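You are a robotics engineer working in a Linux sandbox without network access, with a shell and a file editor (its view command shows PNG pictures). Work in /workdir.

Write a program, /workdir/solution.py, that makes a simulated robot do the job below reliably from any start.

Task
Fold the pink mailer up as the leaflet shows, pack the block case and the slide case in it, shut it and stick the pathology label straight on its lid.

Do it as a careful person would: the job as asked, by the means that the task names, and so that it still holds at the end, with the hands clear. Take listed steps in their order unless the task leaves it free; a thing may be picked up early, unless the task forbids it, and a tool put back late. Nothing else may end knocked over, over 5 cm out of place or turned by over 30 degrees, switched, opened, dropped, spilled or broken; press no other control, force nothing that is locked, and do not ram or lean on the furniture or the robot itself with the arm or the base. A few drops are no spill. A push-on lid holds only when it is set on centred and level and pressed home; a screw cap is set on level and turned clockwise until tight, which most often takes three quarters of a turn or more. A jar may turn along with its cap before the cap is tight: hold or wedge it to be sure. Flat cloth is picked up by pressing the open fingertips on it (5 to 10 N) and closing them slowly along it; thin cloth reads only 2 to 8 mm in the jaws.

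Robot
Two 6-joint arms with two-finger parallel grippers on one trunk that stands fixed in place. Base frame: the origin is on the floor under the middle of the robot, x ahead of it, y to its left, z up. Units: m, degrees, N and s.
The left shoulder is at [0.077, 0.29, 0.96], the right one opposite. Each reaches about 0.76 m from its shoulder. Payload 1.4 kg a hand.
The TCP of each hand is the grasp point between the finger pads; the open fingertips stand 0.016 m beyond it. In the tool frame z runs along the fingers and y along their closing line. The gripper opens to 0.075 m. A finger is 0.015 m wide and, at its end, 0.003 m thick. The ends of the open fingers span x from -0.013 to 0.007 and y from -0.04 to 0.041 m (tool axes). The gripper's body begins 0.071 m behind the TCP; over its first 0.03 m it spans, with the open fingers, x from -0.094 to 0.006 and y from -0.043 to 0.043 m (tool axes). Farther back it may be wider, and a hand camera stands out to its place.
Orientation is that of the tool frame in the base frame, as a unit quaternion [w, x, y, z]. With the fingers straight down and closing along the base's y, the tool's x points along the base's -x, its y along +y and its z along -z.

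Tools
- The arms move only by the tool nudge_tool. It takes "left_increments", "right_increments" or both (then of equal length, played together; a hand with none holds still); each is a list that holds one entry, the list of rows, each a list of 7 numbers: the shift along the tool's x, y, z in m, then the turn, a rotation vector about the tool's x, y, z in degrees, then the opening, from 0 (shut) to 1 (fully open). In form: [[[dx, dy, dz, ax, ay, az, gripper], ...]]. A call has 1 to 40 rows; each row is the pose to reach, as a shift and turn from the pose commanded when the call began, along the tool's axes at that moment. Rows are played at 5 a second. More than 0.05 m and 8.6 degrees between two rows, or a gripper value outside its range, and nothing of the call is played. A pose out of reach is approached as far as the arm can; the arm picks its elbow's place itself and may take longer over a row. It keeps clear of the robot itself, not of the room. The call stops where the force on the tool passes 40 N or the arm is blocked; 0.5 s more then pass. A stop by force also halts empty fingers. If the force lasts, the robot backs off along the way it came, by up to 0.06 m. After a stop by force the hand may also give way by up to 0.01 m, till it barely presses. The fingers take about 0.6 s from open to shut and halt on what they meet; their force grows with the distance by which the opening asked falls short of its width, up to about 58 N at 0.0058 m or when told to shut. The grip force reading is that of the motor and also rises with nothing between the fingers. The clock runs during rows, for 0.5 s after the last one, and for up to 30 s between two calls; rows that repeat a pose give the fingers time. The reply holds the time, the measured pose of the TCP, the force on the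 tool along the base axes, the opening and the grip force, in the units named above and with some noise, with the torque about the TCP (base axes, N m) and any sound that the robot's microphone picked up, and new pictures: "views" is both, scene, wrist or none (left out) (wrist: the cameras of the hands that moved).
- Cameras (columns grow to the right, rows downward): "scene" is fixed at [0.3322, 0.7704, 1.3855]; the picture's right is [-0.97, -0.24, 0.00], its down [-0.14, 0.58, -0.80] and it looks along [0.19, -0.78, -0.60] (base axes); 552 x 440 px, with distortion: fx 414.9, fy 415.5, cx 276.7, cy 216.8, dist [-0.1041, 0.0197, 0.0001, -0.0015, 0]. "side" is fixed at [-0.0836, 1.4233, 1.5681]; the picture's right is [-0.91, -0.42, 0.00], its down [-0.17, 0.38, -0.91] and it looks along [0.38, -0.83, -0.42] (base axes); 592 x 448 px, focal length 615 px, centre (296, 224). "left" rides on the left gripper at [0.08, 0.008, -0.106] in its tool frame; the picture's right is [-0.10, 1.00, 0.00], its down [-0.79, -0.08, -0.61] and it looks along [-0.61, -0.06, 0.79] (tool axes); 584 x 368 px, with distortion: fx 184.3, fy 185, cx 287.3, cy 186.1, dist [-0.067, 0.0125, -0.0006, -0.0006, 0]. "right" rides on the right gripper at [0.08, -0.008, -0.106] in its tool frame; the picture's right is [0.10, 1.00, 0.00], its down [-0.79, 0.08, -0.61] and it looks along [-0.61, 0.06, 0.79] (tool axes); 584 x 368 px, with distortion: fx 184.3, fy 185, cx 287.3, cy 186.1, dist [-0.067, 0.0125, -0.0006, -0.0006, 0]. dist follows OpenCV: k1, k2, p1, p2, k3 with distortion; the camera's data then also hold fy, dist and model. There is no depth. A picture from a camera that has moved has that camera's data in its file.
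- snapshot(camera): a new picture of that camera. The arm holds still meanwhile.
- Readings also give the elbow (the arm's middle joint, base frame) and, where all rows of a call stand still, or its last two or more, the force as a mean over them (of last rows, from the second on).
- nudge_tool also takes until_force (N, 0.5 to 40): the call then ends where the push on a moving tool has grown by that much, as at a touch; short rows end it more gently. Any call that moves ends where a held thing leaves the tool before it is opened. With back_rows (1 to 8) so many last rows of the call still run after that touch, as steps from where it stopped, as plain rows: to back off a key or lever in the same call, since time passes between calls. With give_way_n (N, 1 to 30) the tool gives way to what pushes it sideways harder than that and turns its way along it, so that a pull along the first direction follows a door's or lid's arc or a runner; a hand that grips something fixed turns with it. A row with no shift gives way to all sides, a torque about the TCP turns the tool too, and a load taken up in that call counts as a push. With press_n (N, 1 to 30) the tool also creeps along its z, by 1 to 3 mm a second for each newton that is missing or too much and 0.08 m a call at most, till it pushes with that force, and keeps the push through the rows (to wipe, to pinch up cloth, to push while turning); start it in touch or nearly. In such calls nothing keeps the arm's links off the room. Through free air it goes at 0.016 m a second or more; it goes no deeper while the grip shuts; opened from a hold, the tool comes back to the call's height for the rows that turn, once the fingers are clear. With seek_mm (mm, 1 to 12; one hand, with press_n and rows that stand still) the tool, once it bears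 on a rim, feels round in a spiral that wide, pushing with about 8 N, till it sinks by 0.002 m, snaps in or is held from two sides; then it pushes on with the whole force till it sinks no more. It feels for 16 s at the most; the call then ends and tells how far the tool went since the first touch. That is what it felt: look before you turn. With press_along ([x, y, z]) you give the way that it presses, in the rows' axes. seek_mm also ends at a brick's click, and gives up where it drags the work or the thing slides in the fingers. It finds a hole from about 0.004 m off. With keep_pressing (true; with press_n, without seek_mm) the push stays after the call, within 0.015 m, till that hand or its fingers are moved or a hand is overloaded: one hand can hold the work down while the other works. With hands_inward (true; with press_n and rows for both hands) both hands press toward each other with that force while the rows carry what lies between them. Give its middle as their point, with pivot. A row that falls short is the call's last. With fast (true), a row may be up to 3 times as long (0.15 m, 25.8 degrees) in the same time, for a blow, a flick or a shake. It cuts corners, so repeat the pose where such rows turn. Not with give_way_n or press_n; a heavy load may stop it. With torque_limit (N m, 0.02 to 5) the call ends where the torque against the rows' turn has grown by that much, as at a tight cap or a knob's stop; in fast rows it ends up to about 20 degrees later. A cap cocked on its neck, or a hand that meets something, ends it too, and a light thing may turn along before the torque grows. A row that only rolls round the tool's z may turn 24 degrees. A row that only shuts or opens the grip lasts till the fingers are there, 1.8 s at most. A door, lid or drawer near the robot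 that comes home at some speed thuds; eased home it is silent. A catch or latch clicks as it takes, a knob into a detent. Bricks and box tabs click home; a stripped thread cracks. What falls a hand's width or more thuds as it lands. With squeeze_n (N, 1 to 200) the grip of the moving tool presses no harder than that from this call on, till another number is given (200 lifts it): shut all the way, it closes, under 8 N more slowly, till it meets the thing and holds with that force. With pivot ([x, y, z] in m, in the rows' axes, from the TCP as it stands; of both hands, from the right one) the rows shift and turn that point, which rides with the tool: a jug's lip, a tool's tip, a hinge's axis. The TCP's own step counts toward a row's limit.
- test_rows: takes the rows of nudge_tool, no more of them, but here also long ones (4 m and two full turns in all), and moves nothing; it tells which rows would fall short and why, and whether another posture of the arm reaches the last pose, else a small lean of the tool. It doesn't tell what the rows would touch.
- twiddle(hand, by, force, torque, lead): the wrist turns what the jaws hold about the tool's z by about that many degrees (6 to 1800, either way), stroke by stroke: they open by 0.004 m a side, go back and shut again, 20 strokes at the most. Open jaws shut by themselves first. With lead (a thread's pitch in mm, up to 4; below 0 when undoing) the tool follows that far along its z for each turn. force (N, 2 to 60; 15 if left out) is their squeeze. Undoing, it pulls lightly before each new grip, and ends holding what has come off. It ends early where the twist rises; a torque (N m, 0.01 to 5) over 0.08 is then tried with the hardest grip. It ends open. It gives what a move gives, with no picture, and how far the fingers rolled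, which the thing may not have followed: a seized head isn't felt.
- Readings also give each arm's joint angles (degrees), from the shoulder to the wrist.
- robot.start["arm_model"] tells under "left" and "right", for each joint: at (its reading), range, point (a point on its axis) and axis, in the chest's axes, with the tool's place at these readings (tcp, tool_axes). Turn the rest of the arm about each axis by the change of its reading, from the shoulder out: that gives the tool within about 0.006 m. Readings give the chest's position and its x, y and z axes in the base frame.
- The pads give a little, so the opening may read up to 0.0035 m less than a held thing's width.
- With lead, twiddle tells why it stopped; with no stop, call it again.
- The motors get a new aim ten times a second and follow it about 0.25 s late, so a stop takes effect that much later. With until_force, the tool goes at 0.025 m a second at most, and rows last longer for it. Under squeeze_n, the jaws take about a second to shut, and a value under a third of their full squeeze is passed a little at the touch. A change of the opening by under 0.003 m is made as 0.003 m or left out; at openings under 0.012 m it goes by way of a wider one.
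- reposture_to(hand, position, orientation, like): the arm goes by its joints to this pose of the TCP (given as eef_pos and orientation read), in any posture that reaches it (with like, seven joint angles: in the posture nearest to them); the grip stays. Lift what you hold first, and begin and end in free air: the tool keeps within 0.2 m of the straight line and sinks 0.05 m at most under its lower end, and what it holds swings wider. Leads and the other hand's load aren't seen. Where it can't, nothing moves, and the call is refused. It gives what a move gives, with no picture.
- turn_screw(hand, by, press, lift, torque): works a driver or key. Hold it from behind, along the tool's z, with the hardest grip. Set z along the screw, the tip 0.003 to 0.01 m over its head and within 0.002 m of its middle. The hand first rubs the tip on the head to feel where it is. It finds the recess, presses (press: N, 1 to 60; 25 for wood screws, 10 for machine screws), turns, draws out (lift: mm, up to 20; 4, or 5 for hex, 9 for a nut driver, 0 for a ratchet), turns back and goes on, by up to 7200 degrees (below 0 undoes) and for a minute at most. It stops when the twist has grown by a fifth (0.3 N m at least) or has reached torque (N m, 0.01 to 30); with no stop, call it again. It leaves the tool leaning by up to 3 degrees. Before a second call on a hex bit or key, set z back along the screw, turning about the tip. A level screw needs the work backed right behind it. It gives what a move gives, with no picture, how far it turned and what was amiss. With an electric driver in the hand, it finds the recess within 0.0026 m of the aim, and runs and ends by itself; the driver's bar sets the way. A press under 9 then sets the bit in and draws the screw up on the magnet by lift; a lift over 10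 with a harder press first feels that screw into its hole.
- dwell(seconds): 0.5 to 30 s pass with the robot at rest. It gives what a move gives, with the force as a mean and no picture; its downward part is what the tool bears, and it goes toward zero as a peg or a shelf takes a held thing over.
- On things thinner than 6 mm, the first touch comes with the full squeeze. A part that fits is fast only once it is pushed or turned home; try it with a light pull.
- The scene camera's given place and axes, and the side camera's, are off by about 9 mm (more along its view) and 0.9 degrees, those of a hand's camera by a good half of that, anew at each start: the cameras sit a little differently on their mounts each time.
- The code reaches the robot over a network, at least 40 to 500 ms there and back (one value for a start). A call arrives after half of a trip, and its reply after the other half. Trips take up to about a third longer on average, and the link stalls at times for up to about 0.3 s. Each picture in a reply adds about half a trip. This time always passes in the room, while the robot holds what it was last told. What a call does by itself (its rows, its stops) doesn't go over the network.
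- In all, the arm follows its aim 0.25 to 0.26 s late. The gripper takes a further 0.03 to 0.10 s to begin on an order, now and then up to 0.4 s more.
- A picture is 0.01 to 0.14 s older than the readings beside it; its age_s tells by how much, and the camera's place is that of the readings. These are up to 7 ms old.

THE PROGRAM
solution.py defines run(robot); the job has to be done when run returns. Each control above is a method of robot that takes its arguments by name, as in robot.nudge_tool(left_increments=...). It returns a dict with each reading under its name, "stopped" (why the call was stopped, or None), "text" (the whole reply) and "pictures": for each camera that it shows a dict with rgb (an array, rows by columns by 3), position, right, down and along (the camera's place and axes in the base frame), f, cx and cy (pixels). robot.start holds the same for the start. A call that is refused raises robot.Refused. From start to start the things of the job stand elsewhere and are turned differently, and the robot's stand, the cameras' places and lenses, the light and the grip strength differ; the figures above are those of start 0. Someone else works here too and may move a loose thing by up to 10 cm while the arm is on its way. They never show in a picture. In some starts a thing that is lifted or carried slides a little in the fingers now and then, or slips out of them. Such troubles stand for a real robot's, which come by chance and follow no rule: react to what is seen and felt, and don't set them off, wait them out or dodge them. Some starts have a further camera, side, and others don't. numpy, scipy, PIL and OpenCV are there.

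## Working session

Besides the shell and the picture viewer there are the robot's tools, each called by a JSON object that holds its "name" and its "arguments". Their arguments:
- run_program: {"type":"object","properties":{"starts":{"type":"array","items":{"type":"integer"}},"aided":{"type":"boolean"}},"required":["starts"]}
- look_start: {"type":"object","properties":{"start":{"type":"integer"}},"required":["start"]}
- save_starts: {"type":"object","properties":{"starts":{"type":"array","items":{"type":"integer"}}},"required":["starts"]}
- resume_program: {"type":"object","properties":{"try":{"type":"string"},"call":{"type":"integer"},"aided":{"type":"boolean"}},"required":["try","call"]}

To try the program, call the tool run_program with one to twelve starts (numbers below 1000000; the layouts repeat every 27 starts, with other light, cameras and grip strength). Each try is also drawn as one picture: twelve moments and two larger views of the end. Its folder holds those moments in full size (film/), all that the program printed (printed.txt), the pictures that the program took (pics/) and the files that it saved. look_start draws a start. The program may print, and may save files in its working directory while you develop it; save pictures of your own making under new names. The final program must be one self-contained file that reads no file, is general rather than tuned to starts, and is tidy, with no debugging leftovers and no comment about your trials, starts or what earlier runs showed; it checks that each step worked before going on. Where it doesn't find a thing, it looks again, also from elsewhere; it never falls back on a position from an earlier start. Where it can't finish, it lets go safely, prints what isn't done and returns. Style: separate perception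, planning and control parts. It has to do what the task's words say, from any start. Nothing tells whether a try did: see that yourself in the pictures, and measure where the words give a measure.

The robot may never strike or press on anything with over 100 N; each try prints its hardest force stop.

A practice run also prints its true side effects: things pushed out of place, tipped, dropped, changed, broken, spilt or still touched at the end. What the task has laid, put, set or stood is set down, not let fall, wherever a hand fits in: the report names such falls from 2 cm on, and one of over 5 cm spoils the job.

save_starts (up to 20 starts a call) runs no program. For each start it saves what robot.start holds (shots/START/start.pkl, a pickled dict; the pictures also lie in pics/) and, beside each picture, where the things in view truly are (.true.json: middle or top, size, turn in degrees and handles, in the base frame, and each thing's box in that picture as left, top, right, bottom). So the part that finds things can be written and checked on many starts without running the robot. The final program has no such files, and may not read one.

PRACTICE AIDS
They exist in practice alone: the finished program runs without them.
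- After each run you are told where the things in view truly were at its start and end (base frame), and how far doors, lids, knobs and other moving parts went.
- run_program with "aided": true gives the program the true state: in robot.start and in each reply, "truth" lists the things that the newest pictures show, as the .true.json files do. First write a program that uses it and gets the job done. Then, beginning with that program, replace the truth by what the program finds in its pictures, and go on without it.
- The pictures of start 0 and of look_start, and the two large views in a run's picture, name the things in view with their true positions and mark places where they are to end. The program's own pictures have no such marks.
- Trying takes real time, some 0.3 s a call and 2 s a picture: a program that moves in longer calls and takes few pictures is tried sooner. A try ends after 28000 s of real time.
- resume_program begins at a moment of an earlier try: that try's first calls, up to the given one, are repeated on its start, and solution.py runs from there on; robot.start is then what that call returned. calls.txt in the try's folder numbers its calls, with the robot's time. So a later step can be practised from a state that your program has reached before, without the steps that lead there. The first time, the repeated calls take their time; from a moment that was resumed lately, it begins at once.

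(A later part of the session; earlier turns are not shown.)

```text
truly, at the end (base frame, m): pink mailer middle [0.277, 0.299, 0.813], turned -2.0 degrees; block case middle [0.328, 0.313, 0.8], turned -89.0 degrees; pink mailer inside top [0.277, 0.304, 0.814], turned -2.0 degrees; slide case middle [0.292, 0.308, 0.816], turned -89.0 degrees; pathology label middle [0.723, -0.209, 0.823], turned -100.0 degrees; pink mailer tuck flap middle [0.338, 0.337, 0.942], turned to 121.1 degrees (shut 90.0, open 0.0); pink mailer lid middle [0.324, 0.359, 0.909], turned to 4.3 degrees (shut 90.0, open 0.0); pink mailer left lid wing middle [0.26, 0.339, 0.939], turned to 95.6 degrees (shut 90.0, open 0.0); pink mailer right lid wing middle [0.388, 0.333, 0.88], turned to 91.5 degrees (shut 90.0, open 0.0); pink mailer left wall top middle [0.231, 0.309, 0.904], turned to 82.3 degrees (shut 90.0, open 0.0); pink mailer back wall middle [0.29, 0.354, 0.836], turned to 89.8 degrees (shut 90.0, open 0.0); pink mailer left inner wall middle [0.222, 0.306, 0.875], turned to 97.0 degrees (shut 90.0, open 0.0); pink mailer left back ear middle [0.217, 0.335, 0.871], turned to 89.5 degrees (shut 90.0, open 0.0); pink mailer left outer wall middle [0.214, 0.306, 0.877], turned to 89.6 degrees (shut 90.0, open 0.0); pink mailer right wall top middle [0.376, 0.303, 0.837], turned to 80.7 degrees (shut 90.0, open 0.0); pink mailer front wall middle [0.29, 0.251, 0.847], turned to 89.5 degrees (shut 90.0, open 0.0)
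truly, parts that move: pink mailer right front ear turns from 90 (shut) to 0 (open) degrees: -0 at the start, -27.9 to 162.3 on the way, 89.5 at the end; pink mailer front wall turns from 90 (shut) to 0 (open) degrees: 0 at the start, 0 to 146.7 on the way, 89.5 at the end; pink mailer right outer wall turns from 90 (shut) to 0 (open) degrees: -0 at the start, -0.2 to 90.5 on the way, 89.6 at the end; pink mailer right wall top turns from 90 (shut) to 0 (open) degrees: -0 at the start, -0.1 to 82 on the way, 80.7 at the end; pink mailer right inner wall turns from 90 (shut) to 0 (open) degrees: -0 at the start, -0 to 110.8 on the way, 98.6 at the end; pink mailer left front ear turns from 90 (shut) to 0 (open) degrees: -0 at the start, -27.9 to 158.1 on the way, 89.5 at the end; pink mailer right back ear turns from 90 (shut) to 0 (open) degrees: 0 at the start, 0 to 162.5 on the way, 89.5 at the end; pink mailer back wall turns from 90 (shut) to 0 (open) degrees: -0 at the start, -0.3 to 91.2 on the way, 89.8 at the end
Stopped: the mailer is not to be seen. Not done: shutting the lid, peeling the label off, laying the label on the lid, pressing the label down.

start 37: the program ran to its end; ended at 1484 s after 774 calls; force stops 1, the hardest at 40 N; side effects: none; picture: runs/081_start37/film.png
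truly, at the start (base frame, m): pink mailer middle [0.475, -0.003, 0.741], turned -89.0 degrees; block case middle [0.593, -0.292, 0.758], turned -86.0 degrees; pink mailer inside top [0.479, -0.003, 0.743], turned -89.0 degrees; slide case middle [0.522, -0.298, 0.757], turned -86.0 degrees; pathology label middle [0.694, -0.285, 0.823], turned -86.0 degrees; pink mailer front wall middle [0.392, -0.004, 0.741], turned to 0.0 degrees (shut 90.0, open 0.0); pink mailer left front ear middle [0.392, 0.099, 0.741], turned to -0.0 degrees (shut 90.0, open 0.0); pink mailer right front ear middle [0.395, -0.107, 0.741], turned to -0.0 degrees (shut 90.0, open 0.0); pink mailer left outer wall middle [0.474, 0.112, 0.741], turned to -0.0 degrees (shut 90.0, open 0.0); pink mailer right outer wall middle [0.476, -0.118, 0.741], turned to -0.0 degrees (shut 90.0, open 0.0); pink mailer left wall top middle [0.474, 0.147, 0.741], turned to -0.0 degrees (shut 90.0, open 0.0); pink mailer right wall top middle [0.477, -0.153, 0.741], turned to -0.0 degrees (shut 90.0, open 0.0); pink mailer left inner wall middle [0.473, 0.181, 0.741], turned to -0.0 degrees (shut 90.0, open 0.0); pink mailer right inner wall middle [0.477, -0.187, 0.741], turned to -0.0 degrees (shut 90.0, open 0.0); pink mailer back wall middle [0.558, -0.002, 0.741], turned to -0.0 degrees (shut 90.0, open 0.0); pink mailer left back ear middle [0.556, 0.1, 0.741], turned to 0.0 degrees (shut 90.0, open 0.0)
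truly, at the end (base frame, m): pink mailer middle [0.358, -0.031, 0.741], turned -88.0 degrees; block case middle [0.358, -0.061, 0.753], turned -176.0 degrees; pink mailer inside top [0.362, -0.031, 0.743], turned -88.0 degrees; slide case middle [0.356, -0.002, 0.752], turned -176.0 degrees; pathology label middle [0.359, -0.052, 0.818], turned -88.0 degrees; pink mailer right wall top middle [0.361, -0.112, 0.805], turned to 84.5 degrees (shut 90.0, open 0.0); pink mailer right front ear middle [0.331, -0.112, 0.772], turned to 89.7 degrees (shut 90.0, open 0.0); pink mailer right outer wall middle [0.361, -0.115, 0.773], turned to 89.6 degrees (shut 90.0, open 0.0); pink mailer right lid wing middle [0.358, -0.1, 0.793], turned to 97.9 degrees (shut 90.0, open 0.0); pink mailer right inner wall middle [0.361, -0.108, 0.774], turned to 94.8 degrees (shut 90.0, open 0.0); pink mailer right back ear middle [0.389, -0.111, 0.771], turned to 89.5 degrees (shut 90.0, open 0.0); pink mailer left wall top middle [0.355, 0.049, 0.805], turned to 79.9 degrees (shut 90.0, open 0.0); pink mailer left outer wall middle [0.355, 0.052, 0.773], turned to 89.6 degrees (shut 90.0, open 0.0); pink mailer left lid wing middle [0.353, 0.037, 0.794], turned to 98.2 degrees (shut 90.0, open 0.0); pink mailer left front ear middle [0.326, 0.048, 0.772], turned to 89.6 degrees (shut 90.0, open 0.0); pink mailer left inner wall middle [0.355, 0.045, 0.775], turned to 99.4 degrees (shut 90.0, open 0.0)
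truly, parts that move: pink mailer front wall turns from 90 (shut) to 0 (open) degrees: 0 at the start, 0 to 146.8 on the way, 89.3 at the end; pink mailer left front ear turns from 90 (shut) to 0 (open) degrees: -0 at the start, -27.9 to 157.4 on the way, 89.6 at the end; pink mailer right front ear turns from 90 (shut) to 0 (open) degrees: -0 at the start, -27.9 to 159.8 on the way, 89.7 at the end; pink mailer left outer wall turns from 90 (shut) to 0 (open) degrees: -0 at the start, -0.1 to 90.4 on the way, 89.6 at the end; pink mailer right outer wall turns from 90 (shut) to 0 (open) degrees: -0 at the start, -0 to 90.6 on the way, 89.6 at the end; pink mailer left wall top turns from 90 (shut) to 0 (open) degrees: -0 at the start, -0 to 99.4 on the way, 79.9 at the end; pink mailer right wall top turns from 90 (shut) to 0 (open) degrees: -0 at the start, -0 to 87 on the way, 84.5 at the end; pink mailer left inner wall turns from 90 (shut) to 0 (open) degrees: -0 at the start, -0 to 111 on the way, 99.4 at the end
The label lies 12 mm and 8 degrees off its place.

start 34: the program ran to its end; ended at 759 s after 417 calls; force stops 1, the hardest at 40 N; side effects: none; picture: runs/081_start34/film.png
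truly, at the start (base frame, m): pink mailer middle [0.344, 0.199, 0.741], turned -131.0 degrees; block case middle [0.474, -0.135, 0.758], turned -91.0 degrees; pink mailer inside top [0.347, 0.196, 0.743], turned -131.0 degrees; slide case middle [0.402, -0.134, 0.757], turned -91.0 degrees; pathology label middle [0.574, -0.137, 0.823], turned -91.0 degrees; pink mailer right outer wall middle [0.268, 0.113, 0.741], turned to -0.0 degrees (shut 90.0, open 0.0); pink mailer right back ear middle [0.337, 0.068, 0.741], turned to 0.0 degrees (shut 90.0, open 0.0); pink mailer right wall top middle [0.245, 0.087, 0.741], turned to -0.0 degrees (shut 90.0, open 0.0); pink mailer right front ear middle [0.215, 0.176, 0.741], turned to -0.0 degrees (shut 90.0, open 0.0); pink mailer back wall middle [0.406, 0.144, 0.741], turned to -0.0 degrees (shut 90.0, open 0.0); pink mailer front wall middle [0.282, 0.254, 0.741], turned to 0.0 degrees (shut 90.0, open 0.0); pink mailer right inner wall middle [0.222, 0.061, 0.741], turned to -0.0 degrees (shut 90.0, open 0.0); pink mailer right lid wing middle [0.404, 0.019, 0.741], turned to 0.0 degrees (shut 90.0, open 0.0); pink mailer lid middle [0.467, 0.09, 0.741], turned to -0.0 degrees (shut 90.0, open 0.0); pink mailer left outer wall middle [0.42, 0.285, 0.741], turned to -0.0 degrees (shut 90.0, open 0.0); pink mailer left back ear middle [0.473, 0.222, 0.741], turned to 0.0 degrees (shut 90.0, open 0.0)
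truly, at the end (base frame, m): pink mailer middle [0.407, 0.054, 0.776], turned -68.0 degrees; block case middle [0.474, -0.135, 0.758], turned -91.0 degrees; pink mailer inside top [0.411, 0.056, 0.774], turned -68.0 degrees; slide case middle [0.402, -0.134, 0.757], turned -91.0 degrees; pathology label middle [0.574, -0.137, 0.823], turned -91.0 degrees; pink mailer left inner wall middle [0.337, 0.225, 0.776], turned to 0.0 degrees (shut 90.0, open 0.0); pink mailer left wall top middle [0.35, 0.193, 0.776], turned to -0.0 degrees (shut 90.0, open 0.0); pink mailer left outer wall middle [0.363, 0.161, 0.776], turned to 0.1 degrees (shut 90.0, open 0.0); pink mailer left front ear middle [0.374, 0.126, 0.824], turned to 92.0 degrees (shut 90.0, open 0.0); pink mailer left back ear middle [0.438, 0.159, 0.764], turned to 77.3 degrees (shut 90.0, open 0.0); pink mailer left lid wing middle [0.511, 0.2, 0.742], turned to 0.1 degrees (shut 90.0, open 0.0); pink mailer front wall middle [0.386, 0.046, 0.836], turned to 80.6 degrees (shut 90.0, open 0.0); pink mailer back wall middle [0.472, 0.081, 0.742], turned to 41.8 degrees (shut 90.0, open 0.0); pink mailer lid middle [0.547, 0.112, 0.742], turned to -0.6 degrees (shut 90.0, open 0.0); dispatch board middle [0.524, -0.136, 0.744], turned -91.0 degrees; pink mailer right wall top middle [0.484, -0.056, 0.81], turned to 34.2 degrees (shut 90.0, open 0.0)
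truly, parts that move: pink mailer right outer wall turns from 90 (shut) to 0 (open) degrees: -0 at the start, -0.1 to 91.1 on the way, 41.9 at the end; pink mailer right back ear turns from 90 (shut) to 0 (open) degrees: 0 at the start, 0 to 167.5 on the way, 80.1 at the end; pink mailer right wall top turns from 90 (shut) to 0 (open) degrees: -0 at the start, -0 to 76.6 on the way, 34.2 at the end; pink mailer right front ear turns from 90 (shut) to 0 (open) degrees: -0 at the start, -27.9 to 162.5 on the way, 84.6 at the end; pink mailer back wall turns from 90 (shut) to 0 (open) degrees: -0 at the start, -0 to 84.5 on the way, 41.8 at the end; pink mailer front wall turns from 90 (shut) to 0 (open) degrees: 0 at the start, 0 to 146.9 on the way, 80.6 at the end; pink mailer right inner wall turns from 90 (shut) to 0 (open) degrees: -0 at the start, -1.6 to 111.7 on the way, 57.3 at the end; pink mailer right lid wing turns from 90 (shut) to 0 (open) degrees: 0 at the start, 0 to 0.5 on the way, 0.5 at the end
Stopped: the mailer is not to be seen. Not done: making the back and right walls, making the left wall, packing the block case, packing the slide case, folding the tuck flap, folding the right wing, folding the left wing, shutting the lid, peeling the label off, laying the label on the lid, pressing the label down.

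start 28: the program ran to its end; ended at 1405 s after 674 calls; force stops 0; side effects: post label is still touched; picture: runs/081_start28/film.png
truly, at the start (base frame, m): pink mailer middle [0.478, 0.057, 0.741], turned -112.0 degrees; block case middle [0.638, -0.224, 0.758], turned -95.0 degrees; pink mailer inside top [0.482, 0.055, 0.743], turned -112.0 degrees; slide case middle [0.566, -0.217, 0.757], turned -95.0 degrees; pathology label middle [0.738, -0.233, 0.823], turned -95.0 degrees; pink mailer right front ear middle [0.364, -0.007, 0.741], turned to -0.0 degrees (shut 90.0, open 0.0); pink mailer front wall middle [0.402, 0.088, 0.741], turned to 0.0 degrees (shut 90.0, open 0.0); pink mailer right inner wall middle [0.409, -0.113, 0.741], turned to -0.0 degrees (shut 90.0, open 0.0); pink mailer right wall top middle [0.422, -0.082, 0.741], turned to -0.0 degrees (shut 90.0, open 0.0); pink mailer left front ear middle [0.442, 0.182, 0.741], turned to -0.0 degrees (shut 90.0, open 0.0); pink mailer right outer wall middle [0.435, -0.05, 0.741], turned to -0.0 degrees (shut 90.0, open 0.0); pink mailer right back ear middle [0.515, -0.069, 0.741], turned to 0.0 degrees (shut 90.0, open 0.0); pink mailer left outer wall middle [0.522, 0.163, 0.741], turned to -0.0 degrees (shut 90.0, open 0.0); pink mailer back wall middle [0.555, 0.025, 0.741], turned to -0.0 degrees (shut 90.0, open 0.0); pink mailer left wall top middle [0.535, 0.195, 0.741], turned to -0.0 degrees (shut 90.0, open 0.0); pink mailer right lid wing middle [0.594, -0.094, 0.741], turned to 0.0 degrees (shut 90.0, open 0.0)
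truly, at the end (base frame, m): pink mailer middle [0.489, 0.041, 0.741], turned -90.0 degrees; block case middle [0.483, 0.015, 0.753], turned -177.0 degrees; pink mailer inside top [0.493, 0.041, 0.743], turned -90.0 degrees; slide case middle [0.484, 0.072, 0.752], turned 180.0 degrees; pathology label middle [0.314, -0.338, 0.878], turned 180.0 degrees; pink mailer left wall top middle [0.489, 0.121, 0.805], turned to 82.6 degrees (shut 90.0, open 0.0); pink mailer left front ear middle [0.459, 0.121, 0.772], turned to 89.5 degrees (shut 90.0, open 0.0); pink mailer left outer wall middle [0.489, 0.124, 0.773], turned to 89.6 degrees (shut 90.0, open 0.0); pink mailer left inner wall middle [0.489, 0.117, 0.775], turned to 96.7 degrees (shut 90.0, open 0.0); pink mailer left lid wing middle [0.49, 0.11, 0.779], turned to 98.0 degrees (shut 90.0, open 0.0); pink mailer left back ear middle [0.517, 0.121, 0.771], turned to 89.5 degrees (shut 90.0, open 0.0); pink mailer front wall middle [0.437, 0.041, 0.773], turned to 89.3 degrees (shut 90.0, open 0.0); pink mailer tuck flap middle [0.44, 0.041, 0.772], turned to 88.1 degrees (shut 90.0, open 0.0); pink mailer lid middle [0.489, 0.041, 0.802], turned to 91.5 degrees (shut 90.0, open 0.0); pink mailer right wall top middle [0.488, -0.039, 0.805], turned to 80.2 degrees (shut 90.0, open 0.0); pink mailer right front ear middle [0.459, -0.039, 0.772], turned to 89.5 degrees (shut 90.0, open 0.0)
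truly, parts that move: pink mailer right front ear turns from 90 (shut) to 0 (open) degrees: -0 at the start, -24.9 to 161.6 on the way, 89.5 at the end; pink mailer front wall turns from 90 (shut) to 0 (open) degrees: 0 at the start, 0 to 145.4 on the way, 89.3 at the end; pink mailer right inner wall turns from 90 (shut) to 0 (open) degrees: -0 at the start, -0 to 101.2 on the way, 99 at the end; pink mailer right wall top turns from 90 (shut) to 0 (open) degrees: -0 at the start, -0 to 97.5 on the way, 80.2 at the end; pink mailer left front ear turns from 90 (shut) to 0 (open) degrees: -0 at the start, -26 to 154.2 on the way, 89.5 at the end; pink mailer right outer wall turns from 90 (shut) to 0 (open) degrees: -0 at the start, -0.4 to 90.7 on the way, 89.6 at the end; pink mailer right back ear turns from 90 (shut) to 0 (open) degrees: 0 at the start, 0 to 169.4 on the way, 89.5 at the end; pink mailer left outer wall turns from 90 (shut) to 0 (open) degrees: -0 at the start, -0 to 90.4 on the way, 89.6 at the end
Stopped: laying the label on the lid did not work. Not done: laying the label on the lid, pressing the label down.

start 29: the program ran to its end; ended at 1060 s after 670 calls; force stops 0; side effects: none; picture: runs/081_start29/film.png
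truly, at the start (base frame, m): pink mailer middle [0.404, 0.277, 0.741], turned -104.0 degrees; block case middle [0.47, -0.11, 0.758], turned -90.0 degrees; pink mailer inside top [0.408, 0.277, 0.743], turned -104.0 degrees; slide case middle [0.398, -0.11, 0.757], turned -90.0 degrees; pathology label middle [0.571, -0.11, 0.823], turned -90.0 degrees; pink mailer right front ear middle [0.3, 0.198, 0.741], turned to -0.0 degrees (shut 90.0, open 0.0); pink mailer front wall middle [0.324, 0.297, 0.741], turned to 0.0 degrees (shut 90.0, open 0.0); pink mailer right outer wall middle [0.377, 0.166, 0.741], turned to -0.0 degrees (shut 90.0, open 0.0); pink mailer right wall top middle [0.368, 0.132, 0.741], turned to -0.0 degrees (shut 90.0, open 0.0); pink mailer right inner wall middle [0.36, 0.099, 0.741], turned to -0.0 degrees (shut 90.0, open 0.0); pink mailer left front ear middle [0.35, 0.397, 0.741], turned to -0.0 degrees (shut 90.0, open 0.0); pink mailer right back ear middle [0.459, 0.158, 0.741], turned to 0.0 degrees (shut 90.0, open 0.0); pink mailer back wall middle [0.485, 0.257, 0.741], turned to -0.0 degrees (shut 90.0, open 0.0); pink mailer left outer wall middle [0.432, 0.389, 0.741], turned to -0.0 degrees (shut 90.0, open 0.0); pink mailer left wall top middle [0.441, 0.423, 0.741], turned to -0.0 degrees (shut 90.0, open 0.0); pink mailer left back ear middle [0.508, 0.357, 0.741], turned to 0.0 degrees (shut 90.0, open 0.0)
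truly, at the end (base frame, m): pink mailer middle [0.428, 0.201, 0.776], turned -82.0 degrees; block case middle [0.47, -0.11, 0.758], turned -90.0 degrees; pink mailer inside top [0.432, 0.202, 0.774], turned -82.0 degrees; slide case middle [0.398, -0.11, 0.757], turned -90.0 degrees; pathology label middle [0.571, -0.11, 0.823], turned -90.0 degrees; pink mailer left front ear middle [0.414, 0.279, 0.822], turned to 92.1 degrees (shut 90.0, open 0.0); pink mailer left wall top middle [0.407, 0.35, 0.777], turned to -0.0 degrees (shut 90.0, open 0.0); pink mailer left inner wall middle [0.403, 0.383, 0.777], turned to 0.0 degrees (shut 90.0, open 0.0); pink mailer left outer wall middle [0.412, 0.315, 0.776], turned to 0.2 degrees (shut 90.0, open 0.0); pink mailer front wall middle [0.408, 0.198, 0.836], turned to 83.7 degrees (shut 90.0, open 0.0); pink mailer left back ear middle [0.483, 0.294, 0.765], turned to 78.3 degrees (shut 90.0, open 0.0); pink mailer right front ear middle [0.436, 0.12, 0.821], turned to 86.3 degrees (shut 90.0, open 0.0); pink mailer back wall middle [0.497, 0.211, 0.743], turned to 44.0 degrees (shut 90.0, open 0.0); pink mailer right inner wall middle [0.485, 0.114, 0.826], turned to 72.6 degrees (shut 90.0, open 0.0); pink mailer right outer wall middle [0.458, 0.101, 0.794], turned to 51.3 degrees (shut 90.0, open 0.0); pink mailer left lid wing middle [0.565, 0.316, 0.746], turned to 0.0 degrees (shut 90.0, open 0.0)
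truly, parts that move: pink mailer right front ear turns from 90 (shut) to 0 (open) degrees: -0 at the start, -27 to 161.2 on the way, 86.3 at the end; pink mailer front wall turns from 90 (shut) to 0 (open) degrees: 0 at the start, 0 to 146.2 on the way, 83.7 at the end; pink mailer right outer wall turns from 90 (shut) to 0 (open) degrees: -0 at the start, -0.1 to 90.6 on the way, 51.3 at the end; pink mailer right wall top turns from 90 (shut) to 0 (open) degrees: -0 at the start, -0 to 70.7 on the way, 35.4 at the end; pink mailer right inner wall turns from 90 (shut) to 0 (open) degrees: -0 at the start, -1.6 to 122.4 on the way, 72.6 at the end; pink mailer left front ear turns from 90 (shut) to 0 (open) degrees: -0 at the start, -27.4 to 157 on the way, 92.1 at the end; pink mailer right back ear turns from 90 (shut) to 0 (open) degrees: 0 at the start, 0 to 169.4 on the way, 89.4 at the end; pink mailer back wall turns from 90 (shut) to 0 (open) degrees: -0 at the start, -0 to 90.6 on the way, 44 at the end
Stopped: the mailer is not to be seen. Not done: making the back and right walls, making the left wall, sliding the box into place, packing the block case, packing the slide case, folding the tuck flap, folding the right wing, folding the left wing, shutting the lid, peeling the label off, laying the label on the lid, pressing the label down.

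start 8: the program ran to its end; ended at 593 s after 323 calls; force stops 1, the hardest at 40 N; side effects: none; picture: runs/081_start8/film.png
truly, at the start (base frame, m): pink mailer middle [0.486, 0.223, 0.741], turned 144.0 degrees; block case middle [0.52, -0.16, 0.758], turned -90.0 degrees; pink mailer inside top [0.484, 0.22, 0.743], turned 144.0 degrees; slide case middle [0.448, -0.16, 0.757], turned -90.0 degrees; pathology label middle [0.621, -0.16, 0.823], turned -90.0 degrees; pink mailer right back ear middle [0.355, 0.218, 0.741], turned to 0.0 degrees (shut 90.0, open 0.0); pink mailer right lid wing middle [0.312, 0.147, 0.741], turned to 0.0 degrees (shut 90.0, open 0.0); pink mailer right outer wall middle [0.393, 0.291, 0.741], turned to -0.0 degrees (shut 90.0, open 0.0); pink mailer back wall middle [0.437, 0.156, 0.741], turned to -0.0 degrees (shut 90.0, open 0.0); pink mailer right wall top middle [0.365, 0.312, 0.741], turned to -0.0 degrees (shut 90.0, open 0.0); pink mailer lid middle [0.389, 0.09, 0.741], turned to -0.0 degrees (shut 90.0, open 0.0); pink mailer right inner wall middle [0.338, 0.332, 0.741], turned to -0.0 degrees (shut 90.0, open 0.0); pink mailer tuck flap middle [0.343, 0.028, 0.741], turned to -0.0 degrees (shut 90.0, open 0.0); pink mailer right front ear middle [0.452, 0.349, 0.741], turned to -0.0 degrees (shut 90.0, open 0.0); pink mailer left back ear middle [0.52, 0.097, 0.741], turned to 0.0 degrees (shut 90.0, open 0.0); pink mailer left lid wing middle [0.465, 0.034, 0.741], turned to 0.0 degrees (shut 90.0, open 0.0)
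truly, at the end (base frame, m): pink mailer middle [0.422, 0.161, 0.763], turned -93.0 degrees; block case middle [0.52, -0.16, 0.758], turned -90.0 degrees; pink mailer inside top [0.426, 0.161, 0.763], turned -93.0 degrees; slide case middle [0.448, -0.16, 0.757], turned -90.0 degrees; pathology label middle [0.621, -0.16, 0.823], turned -90.0 degrees; pink mailer left front ear middle [0.41, 0.241, 0.808], turned to 91.3 degrees (shut 90.0, open 0.0); pink mailer left inner wall middle [0.432, 0.345, 0.763], turned to 0.0 degrees (shut 90.0, open 0.0); pink mailer left wall top middle [0.43, 0.311, 0.763], turned to -0.0 degrees (shut 90.0, open 0.0); pink mailer left outer wall middle [0.428, 0.276, 0.763], turned to 0.0 degrees (shut 90.0, open 0.0); pink mailer front wall middle [0.384, 0.163, 0.815], turned to 81.2 degrees (shut 90.0, open 0.0); pink mailer left back ear middle [0.503, 0.234, 0.764], turned to 97.1 degrees (shut 90.0, open 0.0); pink mailer right front ear middle [0.401, 0.084, 0.808], turned to 95.1 degrees (shut 90.0, open 0.0); pink mailer back wall middle [0.501, 0.157, 0.742], turned to 24.5 degrees (shut 90.0, open 0.0); pink mailer left lid wing middle [0.587, 0.248, 0.742], turned to 1.3 degrees (shut 90.0, open 0.0); pink mailer right outer wall middle [0.416, 0.046, 0.763], turned to -0.0 degrees (shut 90.0, open 0.0); pink mailer right back ear middle [0.495, 0.08, 0.764], turned to 95.8 degrees (shut 90.0, open 0.0)
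truly, parts that move: pink mailer right back ear turns from 90 (shut) to 0 (open) degrees: 0 at the start, 0 to 165.7 on the way, 95.8 at the end; pink mailer right lid wing turns from 90 (shut) to 0 (open) degrees: 0 at the start, 0 to 0.5 on the way, 0.4 at the end; pink mailer right outer wall turns from 90 (shut) to 0 (open) degrees: -0 at the start, -0 to 1 on the way, -0 at the end; pink mailer back wall turns from 90 (shut) to 0 (open) degrees: -0 at the start, -0.2 to 56.4 on the way, 24.5 at the end; pink mailer right wall top turns from 90 (shut) to 0 (open) degrees: -0 at the start, -0 to 0.3 on the way, 0.2 at the end; pink mailer lid turns from 90 (shut) to 0 (open) degrees: -0 at the start, -0 to 0.1 on the way, -0 at the end; pink mailer right inner wall turns from 90 (shut) to 0 (open) degrees: -0 at the start, -0 to 0.3 on the way, 0 at the end; pink mailer tuck flap turns from 90 (shut) to 0 (open) degrees: -0 at the start, -0 to -0 on the way, 0 at the end
Stopped: the mailer is not to be seen. Not done: making the back and right walls, making the left wall, packing the block case, packing the slide case, folding the tuck flap, folding the right wing, folding the left wing, shutting the lid, peeling the label off, laying the label on the lid, pressing the label down.

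start 17: the program ran to its end; ended at 1340 s after 619 calls; force stops 0; side effects: none; picture: runs/081_start17/film.png
truly, at the start (base frame, m): pink mailer middle [0.415, -0.028, 0.741], turned 53.0 degrees; block case middle [0.54, -0.28, 0.758], turned -88.0 degrees; pink mailer inside top [0.412, -0.026, 0.743], turned 53.0 degrees; slide case middle [0.468, -0.281, 0.757], turned -88.0 degrees; pathology label middle [0.641, -0.277, 0.823], turned -88.0 degrees; pink mailer lid middle [0.284, 0.072, 0.741], turned to -0.0 degrees (shut 90.0, open 0.0); pink mailer left lid wing middle [0.227, -0.004, 0.741], turned to 0.0 degrees (shut 90.0, open 0.0); pink mailer tuck flap middle [0.223, 0.119, 0.741], turned to -0.0 degrees (shut 90.0, open 0.0); pink mailer back wall middle [0.349, 0.022, 0.741], turned to -0.0 degrees (shut 90.0, open 0.0); pink mailer left inner wall middle [0.303, -0.174, 0.741], turned to -0.0 degrees (shut 90.0, open 0.0); pink mailer left back ear middle [0.288, -0.06, 0.741], turned to 0.0 degrees (shut 90.0, open 0.0); pink mailer left wall top middle [0.324, -0.147, 0.741], turned to -0.0 degrees (shut 90.0, open 0.0); pink mailer right lid wing middle [0.342, 0.147, 0.741], turned to 0.0 degrees (shut 90.0, open 0.0); pink mailer left front ear middle [0.417, -0.159, 0.741], turned to -0.0 degrees (shut 90.0, open 0.0); pink mailer left outer wall middle [0.345, -0.12, 0.741], turned to -0.0 degrees (shut 90.0, open 0.0); pink mailer right back ear middle [0.412, 0.103, 0.741], turned to 0.0 degrees (shut 90.0, open 0.0)
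truly, at the end (base frame, m): pink mailer middle [0.44, 0.054, 0.741], turned -87.0 degrees; block case middle [0.442, 0.028, 0.753], turned -176.0 degrees; pink mailer inside top [0.444, 0.055, 0.743], turned -87.0 degrees; slide case middle [0.436, 0.087, 0.752], turned -177.0 degrees; pathology label middle [0.447, 0.035, 0.804], turned -88.0 degrees; pink mailer left wall top middle [0.437, 0.135, 0.805], turned to 80.9 degrees (shut 90.0, open 0.0); pink mailer left front ear middle [0.407, 0.133, 0.772], turned to 89.5 degrees (shut 90.0, open 0.0); pink mailer left outer wall middle [0.436, 0.138, 0.773], turned to 89.6 degrees (shut 90.0, open 0.0); pink mailer left inner wall middle [0.437, 0.131, 0.775], turned to 98.3 degrees (shut 90.0, open 0.0); pink mailer left lid wing middle [0.439, 0.122, 0.78], turned to 101.3 degrees (shut 90.0, open 0.0); pink mailer left back ear middle [0.465, 0.136, 0.771], turned to 89.5 degrees (shut 90.0, open 0.0); dispatch board middle [0.59, -0.278, 0.744], turned -88.0 degrees; pink mailer front wall middle [0.388, 0.052, 0.773], turned to 89.2 degrees (shut 90.0, open 0.0); pink mailer tuck flap middle [0.391, 0.052, 0.772], turned to 88.1 degrees (shut 90.0, open 0.0); pink mailer lid middle [0.44, 0.054, 0.802], turned to 91.5 degrees (shut 90.0, open 0.0); pink mailer right wall top middle [0.444, -0.026, 0.805], turned to 82.3 degrees (shut 90.0, open 0.0)
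truly, parts that move: pink mailer lid turns from 90 (shut) to 0 (open) degrees: -0 at the start, -8.1 to 91.5 on the way, 91.5 at the end; pink mailer left lid wing turns from 90 (shut) to 0 (open) degrees: 0 at the start, 0 to 172 on the way, 101.3 at the end; pink mailer tuck flap turns from 90 (shut) to 0 (open) degrees: -0 at the start, -0 to 115.2 on the way, 88.1 at the end; pink mailer back wall turns from 90 (shut) to 0 (open) degrees: -0 at the start, -0 to 91.2 on the way, 91.2 at the end; pink mailer left inner wall turns from 90 (shut) to 0 (open) degrees: -0 at the start, -0 to 99.7 on the way, 98.3 at the end; pink mailer left back ear turns from 90 (shut) to 0 (open) degrees: 0 at the start, 0 to 170.7 on the way, 89.5 at the end; pink mailer left wall top turns from 90 (shut) to 0 (open) degrees: -0 at the start, -0 to 98.2 on the way, 80.9 at the end; pink mailer right lid wing turns from 90 (shut) to 0 (open) degrees: 0 at the start, 0 to 172 on the way, 101 at the end

start 47: the program ran to its end; ended at 951 s after 547 calls; force stops 0; side effects: none; picture: runs/081_start47/film.png
truly, at the start (base frame, m): pink mailer middle [0.389, 0.033, 0.741], turned -87.0 degrees; block case middle [0.563, -0.236, 0.758], turned -87.0 degrees; pink mailer inside top [0.393, 0.034, 0.743], turned -87.0 degrees; slide case middle [0.491, -0.24, 0.757], turned -87.0 degrees; pathology label middle [0.664, -0.231, 0.823], turned -87.0 degrees; pink mailer left front ear middle [0.303, 0.132, 0.741], turned to -0.0 degrees (shut 90.0, open 0.0); pink mailer front wall middle [0.306, 0.029, 0.741], turned to 0.0 degrees (shut 90.0, open 0.0); pink mailer left outer wall middle [0.384, 0.148, 0.741], turned to -0.0 degrees (shut 90.0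, open 0.0); pink mailer left wall top middle [0.382, 0.183, 0.741], turned to -0.0 degrees (shut 90.0, open 0.0); pink mailer left inner wall middle [0.38, 0.217, 0.741], turned to -0.0 degrees (shut 90.0, open 0.0); pink mailer left back ear middle [0.466, 0.14, 0.741], turned to 0.0 degrees (shut 90.0, open 0.0); pink mailer back wall middle [0.472, 0.037, 0.741], turned to -0.0 degrees (shut 90.0, open 0.0); pink mailer right front ear middle [0.312, -0.073, 0.741], turned to -0.0 degrees (shut 90.0, open 0.0); pink mailer right outer wall middle [0.395, -0.081, 0.741], turned to -0.0 degrees (shut 90.0, open 0.0); pink mailer right back ear middle [0.475, -0.065, 0.741], turned to 0.0 degrees (shut 90.0, open 0.0); pink mailer right wall top middle [0.396, -0.116, 0.741], turned to -0.0 degrees (shut 90.0, open 0.0)
truly, at the end (base frame, m): pink mailer middle [0.413, 0.037, 0.741], turned -89.0 degrees; block case middle [0.411, 0.012, 0.753], turned -179.0 degrees; pink mailer inside top [0.417, 0.037, 0.743], turned -89.0 degrees; slide case middle [0.409, 0.069, 0.752], turned -179.0 degrees; pathology label middle [0.414, 0.018, 0.804], turned -91.0 degrees; pink mailer left wall top middle [0.412, 0.117, 0.805], turned to 80.0 degrees (shut 90.0, open 0.0); pink mailer left front ear middle [0.383, 0.116, 0.772], turned to 89.5 degrees (shut 90.0, open 0.0); pink mailer left outer wall middle [0.412, 0.12, 0.773], turned to 89.6 degrees (shut 90.0, open 0.0); pink mailer left inner wall middle [0.412, 0.113, 0.775], turned to 99.3 degrees (shut 90.0, open 0.0); pink mailer left lid wing middle [0.414, 0.105, 0.779], turned to 98.5 degrees (shut 90.0, open 0.0); pink mailer left back ear middle [0.44, 0.117, 0.771], turned to 89.5 degrees (shut 90.0, open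 0.0); pink mailer right wall top middle [0.415, -0.043, 0.805], turned to 79.7 degrees (shut 90.0, open 0.0); pink mailer lid middle [0.414, 0.037, 0.802], turned to 91.5 degrees (shut 90.0, open 0.0); pink mailer front wall middle [0.362, 0.036, 0.773], turned to 89.2 degrees (shut 90.0, open 0.0); pink mailer right front ear middle [0.385, -0.044, 0.772], turned to 89.5 degrees (shut 90.0, open 0.0); pink mailer tuck flap middle [0.365, 0.036, 0.772], turned to 88.1 degrees (shut 90.0, open 0.0)
truly, parts that move: pink mailer left front ear turns from 90 (shut) to 0 (open) degrees: -0 at the start, -27.3 to 157.1 on the way, 89.5 at the end; pink mailer front wall turns from 90 (shut) to 0 (open) degrees: 0 at the start, 0 to 146 on the way, 89.2 at the end; pink mailer left outer wall turns from 90 (shut) to 0 (open) degrees: -0 at the start, -0 to 90.4 on the way, 89.6 at the end; pink mailer left wall top turns from 90 (shut) to 0 (open) degrees: -0 at the start, -0 to 98.2 on the way, 80 at the end; pink mailer left inner wall turns from 90 (shut) to 0 (open) degrees: -0 at the start, -0 to 110.1 on the way, 99.3 at the end; pink mailer left back ear turns from 90 (shut) to 0 (open) degrees: 0 at the start, 0 to 166.8 on the way, 89.5 at the end; pink mailer back wall turns from 90 (shut) to 0 (open) degrees: -0 at the start, -0.2 to 91.2 on the way, 91.2 at the end; pink mailer right front ear turns from 90 (shut) to 0 (open) degrees: -0 at the start, -26.5 to 159.1 on the way, 89.5 at the end

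start 23: the program ran to its end; ended at 1190 s after 775 calls; force stops 0; side effects: none; picture: runs/081_start23/film.png
truly, at the start (base frame, m): pink mailer middle [0.454, 0.133, 0.741], turned -138.0 degrees; block case middle [0.527, -0.247, 0.758], turned -86.0 degrees; pink mailer inside top [0.456, 0.13, 0.743], turned -138.0 degrees; slide case middle [0.455, -0.252, 0.757], turned -86.0 degrees; pathology label middle [0.627, -0.241, 0.823], turned -86.0 degrees; pink mailer right inner wall middle [0.318, 0.009, 0.741], turned to -0.0 degrees (shut 90.0, open 0.0); pink mailer right wall top middle [0.343, 0.032, 0.741], turned to -0.0 degrees (shut 90.0, open 0.0); pink mailer right front ear middle [0.323, 0.124, 0.741], turned to -0.0 degrees (shut 90.0, open 0.0); pink mailer right outer wall middle [0.369, 0.055, 0.741], turned to -0.0 degrees (shut 90.0, open 0.0); pink mailer right back ear middle [0.433, 0.003, 0.741], turned to 0.0 degrees (shut 90.0, open 0.0); pink mailer right lid wing middle [0.494, -0.053, 0.741], turned to 0.0 degrees (shut 90.0, open 0.0); pink mailer front wall middle [0.398, 0.194, 0.741], turned to 0.0 degrees (shut 90.0, open 0.0); dispatch board middle [0.576, -0.244, 0.744], turned -86.0 degrees; pink mailer back wall middle [0.51, 0.071, 0.741], turned to -0.0 degrees (shut 90.0, open 0.0); pink mailer lid middle [0.565, 0.011, 0.741], turned to -0.0 degrees (shut 90.0, open 0.0); pink mailer tuck flap middle [0.617, -0.046, 0.741], turned to -0.0 degrees (shut 90.0, open 0.0)
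truly, at the end (base frame, m): pink mailer middle [0.42, 0.034, 0.741], turned -90.0 degrees; block case middle [0.42, 0.007, 0.753], turned -177.0 degrees; pink mailer inside top [0.424, 0.034, 0.743], turned -90.0 degrees; slide case middle [0.419, 0.062, 0.752], turned -179.0 degrees; pathology label middle [0.419, 0.019, 0.804], turned -91.0 degrees; pink mailer left wall top middle [0.42, 0.114, 0.805], turned to 83.7 degrees (shut 90.0, open 0.0); pink mailer left front ear middle [0.391, 0.114, 0.772], turned to 89.5 degrees (shut 90.0, open 0.0); pink mailer left outer wall middle [0.42, 0.118, 0.773], turned to 89.6 degrees (shut 90.0, open 0.0); pink mailer left inner wall middle [0.42, 0.111, 0.775], turned to 95.6 degrees (shut 90.0, open 0.0); pink mailer left lid wing middle [0.422, 0.105, 0.779], turned to 92.9 degrees (shut 90.0, open 0.0); pink mailer left back ear middle [0.448, 0.114, 0.771], turned to 89.5 degrees (shut 90.0, open 0.0); pink mailer right wall top middle [0.421, -0.046, 0.805], turned to 81.5 degrees (shut 90.0, open 0.0); dispatch board middle [0.577, -0.244, 0.744], turned -86.0 degrees; pink mailer right front ear middle [0.391, -0.046, 0.772], turned to 89.5 degrees (shut 90.0, open 0.0); pink mailer right outer wall middle [0.421, -0.049, 0.773], turned to 89.6 degrees (shut 90.0, open 0.0); pink mailer front wall middle [0.368, 0.034, 0.773], turned to 89.2 degrees (shut 90.0, open 0.0)
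truly, parts that move: pink mailer right inner wall turns from 90 (shut) to 0 (open) degrees: -0 at the start, -1.6 to 115.4 on the way, 97.8 at the end; pink mailer right wall top turns from 90 (shut) to 0 (open) degrees: -0 at the start, -0 to 83 on the way, 81.5 at the end; pink mailer right front ear turns from 90 (shut) to 0 (open) degrees: -0 at the start, -27.5 to 157.3 on the way, 89.5 at the end; pink mailer right outer wall turns from 90 (shut) to 0 (open) degrees: -0 at the start, -0.1 to 90.6 on the way, 89.6 at the end; pink mailer right back ear turns from 90 (shut) to 0 (open) degrees: 0 at the start, 0 to 171.7 on the way, 89.5 at the end; pink mailer right lid wing turns from 90 (shut) to 0 (open) degrees: 0 at the start, 0 to 172 on the way, 100 at the end; pink mailer front wall turns from 90 (shut) to 0 (open) degrees: 0 at the start, -0.1 to 146.4 on the way, 89.2 at the end; pink mailer back wall turns from 90 (shut) to 0 (open) degrees: -0 at the start, -0 to 91.2 on the way, 91.2 at the end

start 25: the program ran to its end; ended at 952 s after 520 calls; force stops 1, the hardest at 40 N; side effects: post box right side is still touched; post box right inner is still touched; picture: runs/081_start25/film.png
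truly, at the start (base frame, m): pink mailer middle [0.371, 0.222, 0.741], turned -115.0 degrees; block case middle [0.528, -0.182, 0.758], turned -86.0 degrees; pink mailer inside top [0.374, 0.221, 0.743], turned -115.0 degrees; slide case middle [0.456, -0.187, 0.757], turned -86.0 degrees; pathology label middle [0.628, -0.176, 0.823], turned -86.0 degrees; pink mailer right outer wall middle [0.323, 0.118, 0.741], turned to -0.0 degrees (shut 90.0, open 0.0); pink mailer right wall top middle [0.308, 0.086, 0.741], turned to -0.0 degrees (shut 90.0, open 0.0); pink mailer right inner wall middle [0.294, 0.055, 0.741], turned to -0.0 degrees (shut 90.0, open 0.0); pink mailer right front ear middle [0.254, 0.163, 0.741], turned to -0.0 degrees (shut 90.0, open 0.0); pink mailer right back ear middle [0.402, 0.095, 0.741], turned to 0.0 degrees (shut 90.0, open 0.0); pink mailer front wall middle [0.295, 0.257, 0.741], turned to 0.0 degrees (shut 90.0, open 0.0); pink mailer back wall middle [0.446, 0.188, 0.741], turned to -0.0 degrees (shut 90.0, open 0.0); pink mailer right lid wing middle [0.48, 0.068, 0.741], turned to 0.0 degrees (shut 90.0, open 0.0); pink mailer lid middle [0.52, 0.154, 0.741], turned to -0.0 degrees (shut 90.0, open 0.0); pink mailer left front ear middle [0.339, 0.35, 0.741], turned to -0.0 degrees (shut 90.0, open 0.0); pink mailer left outer wall middle [0.418, 0.327, 0.741], turned to -0.0 degrees (shut 90.0, open 0.0)
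truly, at the end (base frame, m): pink mailer middle [0.3, -0.266, 0.894], turned -83.0 degrees; block case middle [0.528, -0.182, 0.758], turned -86.0 degrees; slide case middle [0.456, -0.187, 0.757], turned -86.0 degrees; pathology label middle [0.628, -0.176, 0.823], turned -86.0 degrees; pink mailer right front ear middle [0.303, -0.335, 0.955], turned to 89.8 degrees (shut 90.0, open 0.0); pink mailer right outer wall middle [0.33, -0.339, 0.935], turned to 90.1 degrees (shut 90.0, open 0.0); pink mailer right inner wall middle [0.331, -0.328, 0.937], turned to 117.9 degrees (shut 90.0, open 0.0); pink mailer right wall top middle [0.349, -0.329, 0.96], turned to 51.9 degrees (shut 90.0, open 0.0); pink mailer right back ear middle [0.359, -0.336, 0.915], turned to 89.6 degrees (shut 90.0, open 0.0); pink mailer front wall middle [0.273, -0.258, 0.951], turned to 81.3 degrees (shut 90.0, open 0.0); pink mailer back wall middle [0.365, -0.26, 0.883], turned to 78.0 degrees (shut 90.0, open 0.0); pink mailer right lid wing middle [0.438, -0.334, 0.952], turned to -0.9 degrees (shut 90.0, open 0.0); pink mailer lid middle [0.425, -0.241, 0.934], turned to -0.6 degrees (shut 90.0, open 0.0); pink mailer left front ear middle [0.283, -0.181, 0.924], turned to 93.0 degrees (shut 90.0, open 0.0); pink mailer left back ear middle [0.344, -0.163, 0.871], turned to 30.4 degrees (shut 90.0, open 0.0); pink mailer left outer wall middle [0.286, -0.154, 0.871], turned to -0.4 degrees (shut 90.0, open 0.0)
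truly, parts that move: pink mailer right outer wall turns from 90 (shut) to 0 (open) degrees: -0 at the start, -0.4 to 90.6 on the way, 90.1 at the end; pink mailer right wall top turns from 90 (shut) to 0 (open) degrees: -0 at the start, -0 to 70.5 on the way, 51.9 at the end; pink mailer right inner wall turns from 90 (shut) to 0 (open) degrees: -0 at the start, -0 to 125 on the way, 117.9 at the end; pink mailer right front ear turns from 90 (shut) to 0 (open) degrees: -0 at the start, -25.3 to 154 on the way, 89.8 at the end; pink mailer right back ear turns from 90 (shut) to 0 (open) degrees: 0 at the start, 0 to 171 on the way, 89.6 at the end; pink mailer front wall turns from 90 (shut) to 0 (open) degrees: 0 at the start, 0 to 145.6 on the way, 81.3 at the end; pink mailer back wall turns from 90 (shut) to 0 (open) degrees: -0 at the start, -0 to 89.9 on the way, 78 at the end; pink mailer right lid wing turns from 90 (shut) to 0 (open) degrees: 0 at the start, -1 to 0.2 on the way, -0.9 at the end
Stopped: the mailer is not to be seen. Not done: making the back and right walls, making the left wall, sliding the box into place, packing the block case, packing the slide case, folding the tuck flap, folding the right wing, folding the left wing, shutting the lid, peeling the label off, laying the label on the lid, pressing the label down.
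```

```bash
cd /workdir; mkdir -p bak/081; cp src/*.py bak/081/; cat dev/s.sh; dev/s.sh 081 | cut -c1-900
```

```text
#!/bin/bash
# step sequence of runs: s.sh 070
for r in /workdir/runs/$1*; do echo "--- $(basename $r)"; grep "^==\|FAIL" $r/log.txt | sed 's/ | call / /; s/ [0-9]*s$//; s/== //; s/ the / /g; s/FAILURE/!!/; s/ing / /; s/slid blank into place/slide/; s/left /l-/; s/right /r-/' | cut -c1-${W:-80} | tr '\n' ';'; echo; done
--- 081_start17
slide 18;slide 27;slide 36;slide 45;slide 54;slide 63;study blank 72;bend a front ear up 94;bend a front ear up 115;bend front wall up 133;rais front wall 151;straighten l-front ear 164;fold front wall 170;fold l-front ear 195;bend l-back ear up 206;fold l-back ear 228;fold r-front ear 249;bend r-back ear up 258;fold r-back ear 280;mak back and r-walls 299;mak l-wall 368;pack block case 406;pack slide case 430;fold tuck flap 446;fold r-wing 460;fold l-wing 479;shutt lid 508;peel label off 575;lay label on lid 588;press label down 600;end call 619 1340s M(440 54 1|-87 t0) F=89 B=91? Lid=92 Tk=88 RFE=90? RBE=90? RO;
--- 081_start23
slide 18;slide 27;slide 36;slide 45;slide 54;slide 63;study blank 72;bend a front ear up 94;bend front wall up 115;rais front wall 133;slide 146;straighten l-front ear 156;fold front wall 166;fold l-front ear 191;bend l-back ear up 202;fold l-back ear 224;fold r-front ear 243;bend r-back ear up 252; !! mailer has moved approach<hold_down<hold_floor;slide 263;bend r-back ear up 272;bend r-back ear up 293;fold r-back ear 311;mak back and r-walls 330;mak l-wall 514;pack block case 551;pack slide case 575;slid box into place 592;fold tuck flap 604;fold r-wing 618;fold l-wing 637;shutt lid 665;peel label off 731;lay label on lid 744;press label down 758;end call 775 1190s M(420 34 1|-90 t0) F=89 B=91?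 Lid=92? Tk=88? RFE=90 RBE=90? R;
--- 081_start25
slide 18;study blank 27;slide 49;slide 58;bend a front ear up 67;bend front wall up 90;slide 118;rais front wall 128;straighten l-front ear 144;fold front wall 150;fold l-front ear 169;bend l-back ear up 176;fold l-back ear 194;slide 213;fold r-front ear 223;bend r-back ear up 233;fold r-back ear 255;mak back and r-walls 278; !! a move was cut short: stopped in row 6 (r-hand): force on tool passed its li; !! mailer is not to be seen look;end call 520 952s M(300 -266 154|-83 t39) F=81 B=78 RFE=90 RBE=90 RO=90 RT=52 RI;
--- 081_start28
slide 18;slide 27;study blank 36;bend a front ear up 56;bend front wall up 77;rais front wall 95;slide 112;slide 122;straighten l-front ear 131;fold front wall 141;fold l-front ear 166;bend l-back ear up 173;fold l-back ear 193;fold r-front ear 214;bend r-back ear up 223;fold r-back ear 245;mak back and r-walls 266;mak l-wall 320;slid box into place 360;pack block case 376;pack slide case 394;fold tuck flap 413;fold r-wing 428;fold l-wing 449;shutt lid 477;peel label off 545;lay label on lid 560; !! label is not where it should be find_label<lay_label;lay label on lid 579; !! label is not where it should be find_label<lay_label;lay label on lid 597; !! label is not where it should be find_label<lay_label;lay label on lid 615; !! label is not where it should be find_label<lay_label;lay label on lid 634; !! label is not where it should be find_label<lay_label;lay label on lid 653; !! label
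--- 081_start29
slide 18;study blank 27;bend a front ear up 47;bend front wall up 68;slide 94;rais front wall 104;slide 120;straighten l-front ear 130;fold front wall 140;slide 163;fold l-front ear 173;slide 183;bend l-back ear up 193;fold l-back ear 214;fold r-front ear 233;bend r-back ear up 243;fold r-back ear 265;mak back and r-walls 288; !! r-side wall does not lock close_side<close_right; !! mailer is not to be seen look;end call 670 1060s M(428 201 36|-82 t42) F=84 B=44 RFE=86 RBE=89? RO=51 RT=35? R;
--- 081_start30
slide 18;slide 27;study blank 36;bend a front ear up 56;bend front wall up 78; !! a pose is out of r-arm's reach commands<let_up<hold_down;bend front wall up 85;rais front wall 108;straighten l-front ear 121;fold front wall 127;fold l-front ear 144;bend l-back ear up 152;fold l-back ear 170;fold r-front ear 189; !! card is not between fingers check_pinch<set_front_ear;fold r-front ear 202;bend r-back ear up 212;bend r-back ear up 236;bend r-back ear up 254;bend r-back ear up 274;bend r-back ear up 292;fold r-back ear 312;mak back and r-walls 335; !! r-side wall does not lock close_side<close_right;mak back and r-walls 476; !! r-side wall does not lock close_side<close_right; !! mailer is not to be seen look;end call 744 1177s M(464 189 35|-64 t41) F=78 B=41 RFE=93 RBE=99? RO=52 RT=12? R;
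--- 081_start34
slide 18;slide 27;study blank 36;bend a front ear up 56;bend front wall up 82; !! a pose is out of r-arm's reach commands<let_up<hold_down;bend front wall up 89;slide 118;rais front wall 128;straighten l-front ear 144;fold front wall 150;fold l-front ear 171;bend l-back ear up 178;fold l-back ear 198;fold r-front ear 217; !! card is not between fingers check_pinch<set_front_ear;slide 229;fold r-front ear 238;bend r-back ear up 248;fold r-back ear 272;mak back and r-walls 295; !! a move was cut short: stopped in row 3 (r-hand): force on tool passed its li; !! mailer is not to be seen look;end call 417 759s M(407 54 36|-68 t41) F=81 B=42 RFE=85? RBE=80? RO=42? RT=34 RI;
--- 081_start37
slide 18;study blank 27;bend a front ear up 49;bend a front ear up 70;bend front wall up 88;slide 106;rais front wall 116;straighten l-front ear 132;fold front wall 138;fold l-front ear 163;bend l-back ear up 174;fold l-back ear 196;fold r-front ear 217;bend r-back ear up 226; !! mailer has moved approach<hold_down<hold_floor;slide 237;bend r-back ear up 246;bend r-back ear up 267;fold r-back ear 285;mak back and r-walls 304;mak l-wall 499; !! a move was cut short: out of reach give_up<play<send; !! a move was cut short: out of reach give_up<play<send; !! a move was cut short: out of reach give_up<play<send;slid box into place 550;pack block case 562;pack slide case 580;fold tuck flap 597;fold r-wing 610;fold l-wing 629;shutt lid 657;peel label off 722;lay label on lid 731;press label down 747; !! mailer has moved approach<press_label;press label down 757;end call 774 1484s M(358 -31 1|-
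--- 081_start46
slide 18;study blank 27;slide 49;bend a front ear up 58;bend a front ear up 83;bend front wall up 105;rais front wall 127;straighten l-front ear 142;fold front wall 148;fold l-front ear 171;bend l-back ear up 178;fold l-back ear 196;fold r-front ear 215;bend r-back ear up 224;fold r-back ear 246;mak back and r-walls 269;mak l-wall 401;slid box into place 449;pack block case 465; !! block case is not in hand check_hold<pack;pack block case 483; !! block case is not in hand check_hold<pack;pack block case 508; !! block case is not in hand check_hold<pack;pack block case 533; !! block case is not in hand check_hold<pack;pack block case 558; !! block case is not in hand check_hold<pack;pack block case 583; !! block case is not in hand check_hold<pack; !! pack block case did not work ;end call 610 1115s M(412 9 1|-92 t0) F=90? B=89? RFE=90 RBE=90? RO=90 RT=80 RI=9;
--- 081_start47
slide 18;slide 27;study blank 36;bend a front ear up 58;bend front wall up 79;rais front wall 97;straighten l-front ear 110;fold front wall 116;fold l-front ear 141;bend l-back ear up 152;fold l-back ear 174;fold r-front ear 193;bend r-back ear up 202;fold r-back ear 224;mak back and r-walls 243;mak l-wall 291;slid box into place 335;pack block case 350;pack slide case 366;fold tuck flap 382;fold r-wing 397;fold l-wing 416;shutt lid 445;peel label off 510;lay label on lid 518;press label down 530;end call 547 951s M(413 37 1|-89 t0) F=89 B=91? Lid=92 Tk=88 RFE=90 RBE=90? RO=9;
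--- 081_start53
slide 18;study blank 27;slide 45;bend a front ear up 54;bend front wall up 75;rais front wall 97;slide 116;slide 126;straighten l-front ear 135;fold front wall 145;fold l-front ear 170;bend l-back ear up 177;fold l-back ear 195;fold r-front ear 216;bend r-back ear up 225; !! mailer has moved approach<hold_down<hold_floor;slide 237;bend r-back ear up 246;bend r-back ear up 267;bend r-back ear up 285;bend r-back ear up 305;fold r-back ear 323;mak back and r-walls 342;mak l-wall 436;pack block case 476;pack slide case 499;fold tuck flap 517;fold r-wing 530;fold l-wing 549;shutt lid 578; !! lid does not go down shut_lid; !! mailer is not to be seen look;end call 665 1051s M(277 299 73|-2 t26) F=90 B=90 Lid=4 Tk=121 RFE=90? RBE=90? R;
--- 081_start8
slide 18;slide 27;slide 36;slide 45;study blank 54;bend a front ear up 76;bend front wall up 97;rais front wall 117;straighten l-front ear 132;fold front wall 138;fold l-front ear 161;bend l-back ear up 168;fold l-back ear 188;fold r-front ear 207; !! card is not between fingers check_pinch<set_front_ear;slide 219;fold r-front ear 228;bend r-back ear up 238;fold r-back ear 260;mak back and r-walls 279; !! a move was cut short: stopped in row 3 (l-hand): force on tool passed its li; !! mailer is not to be seen look;end call 323 592s M(422 161 23|-93 t25) F=81 B=24 RFE=95 RBE=96 LFE=91 LBE=97;
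```

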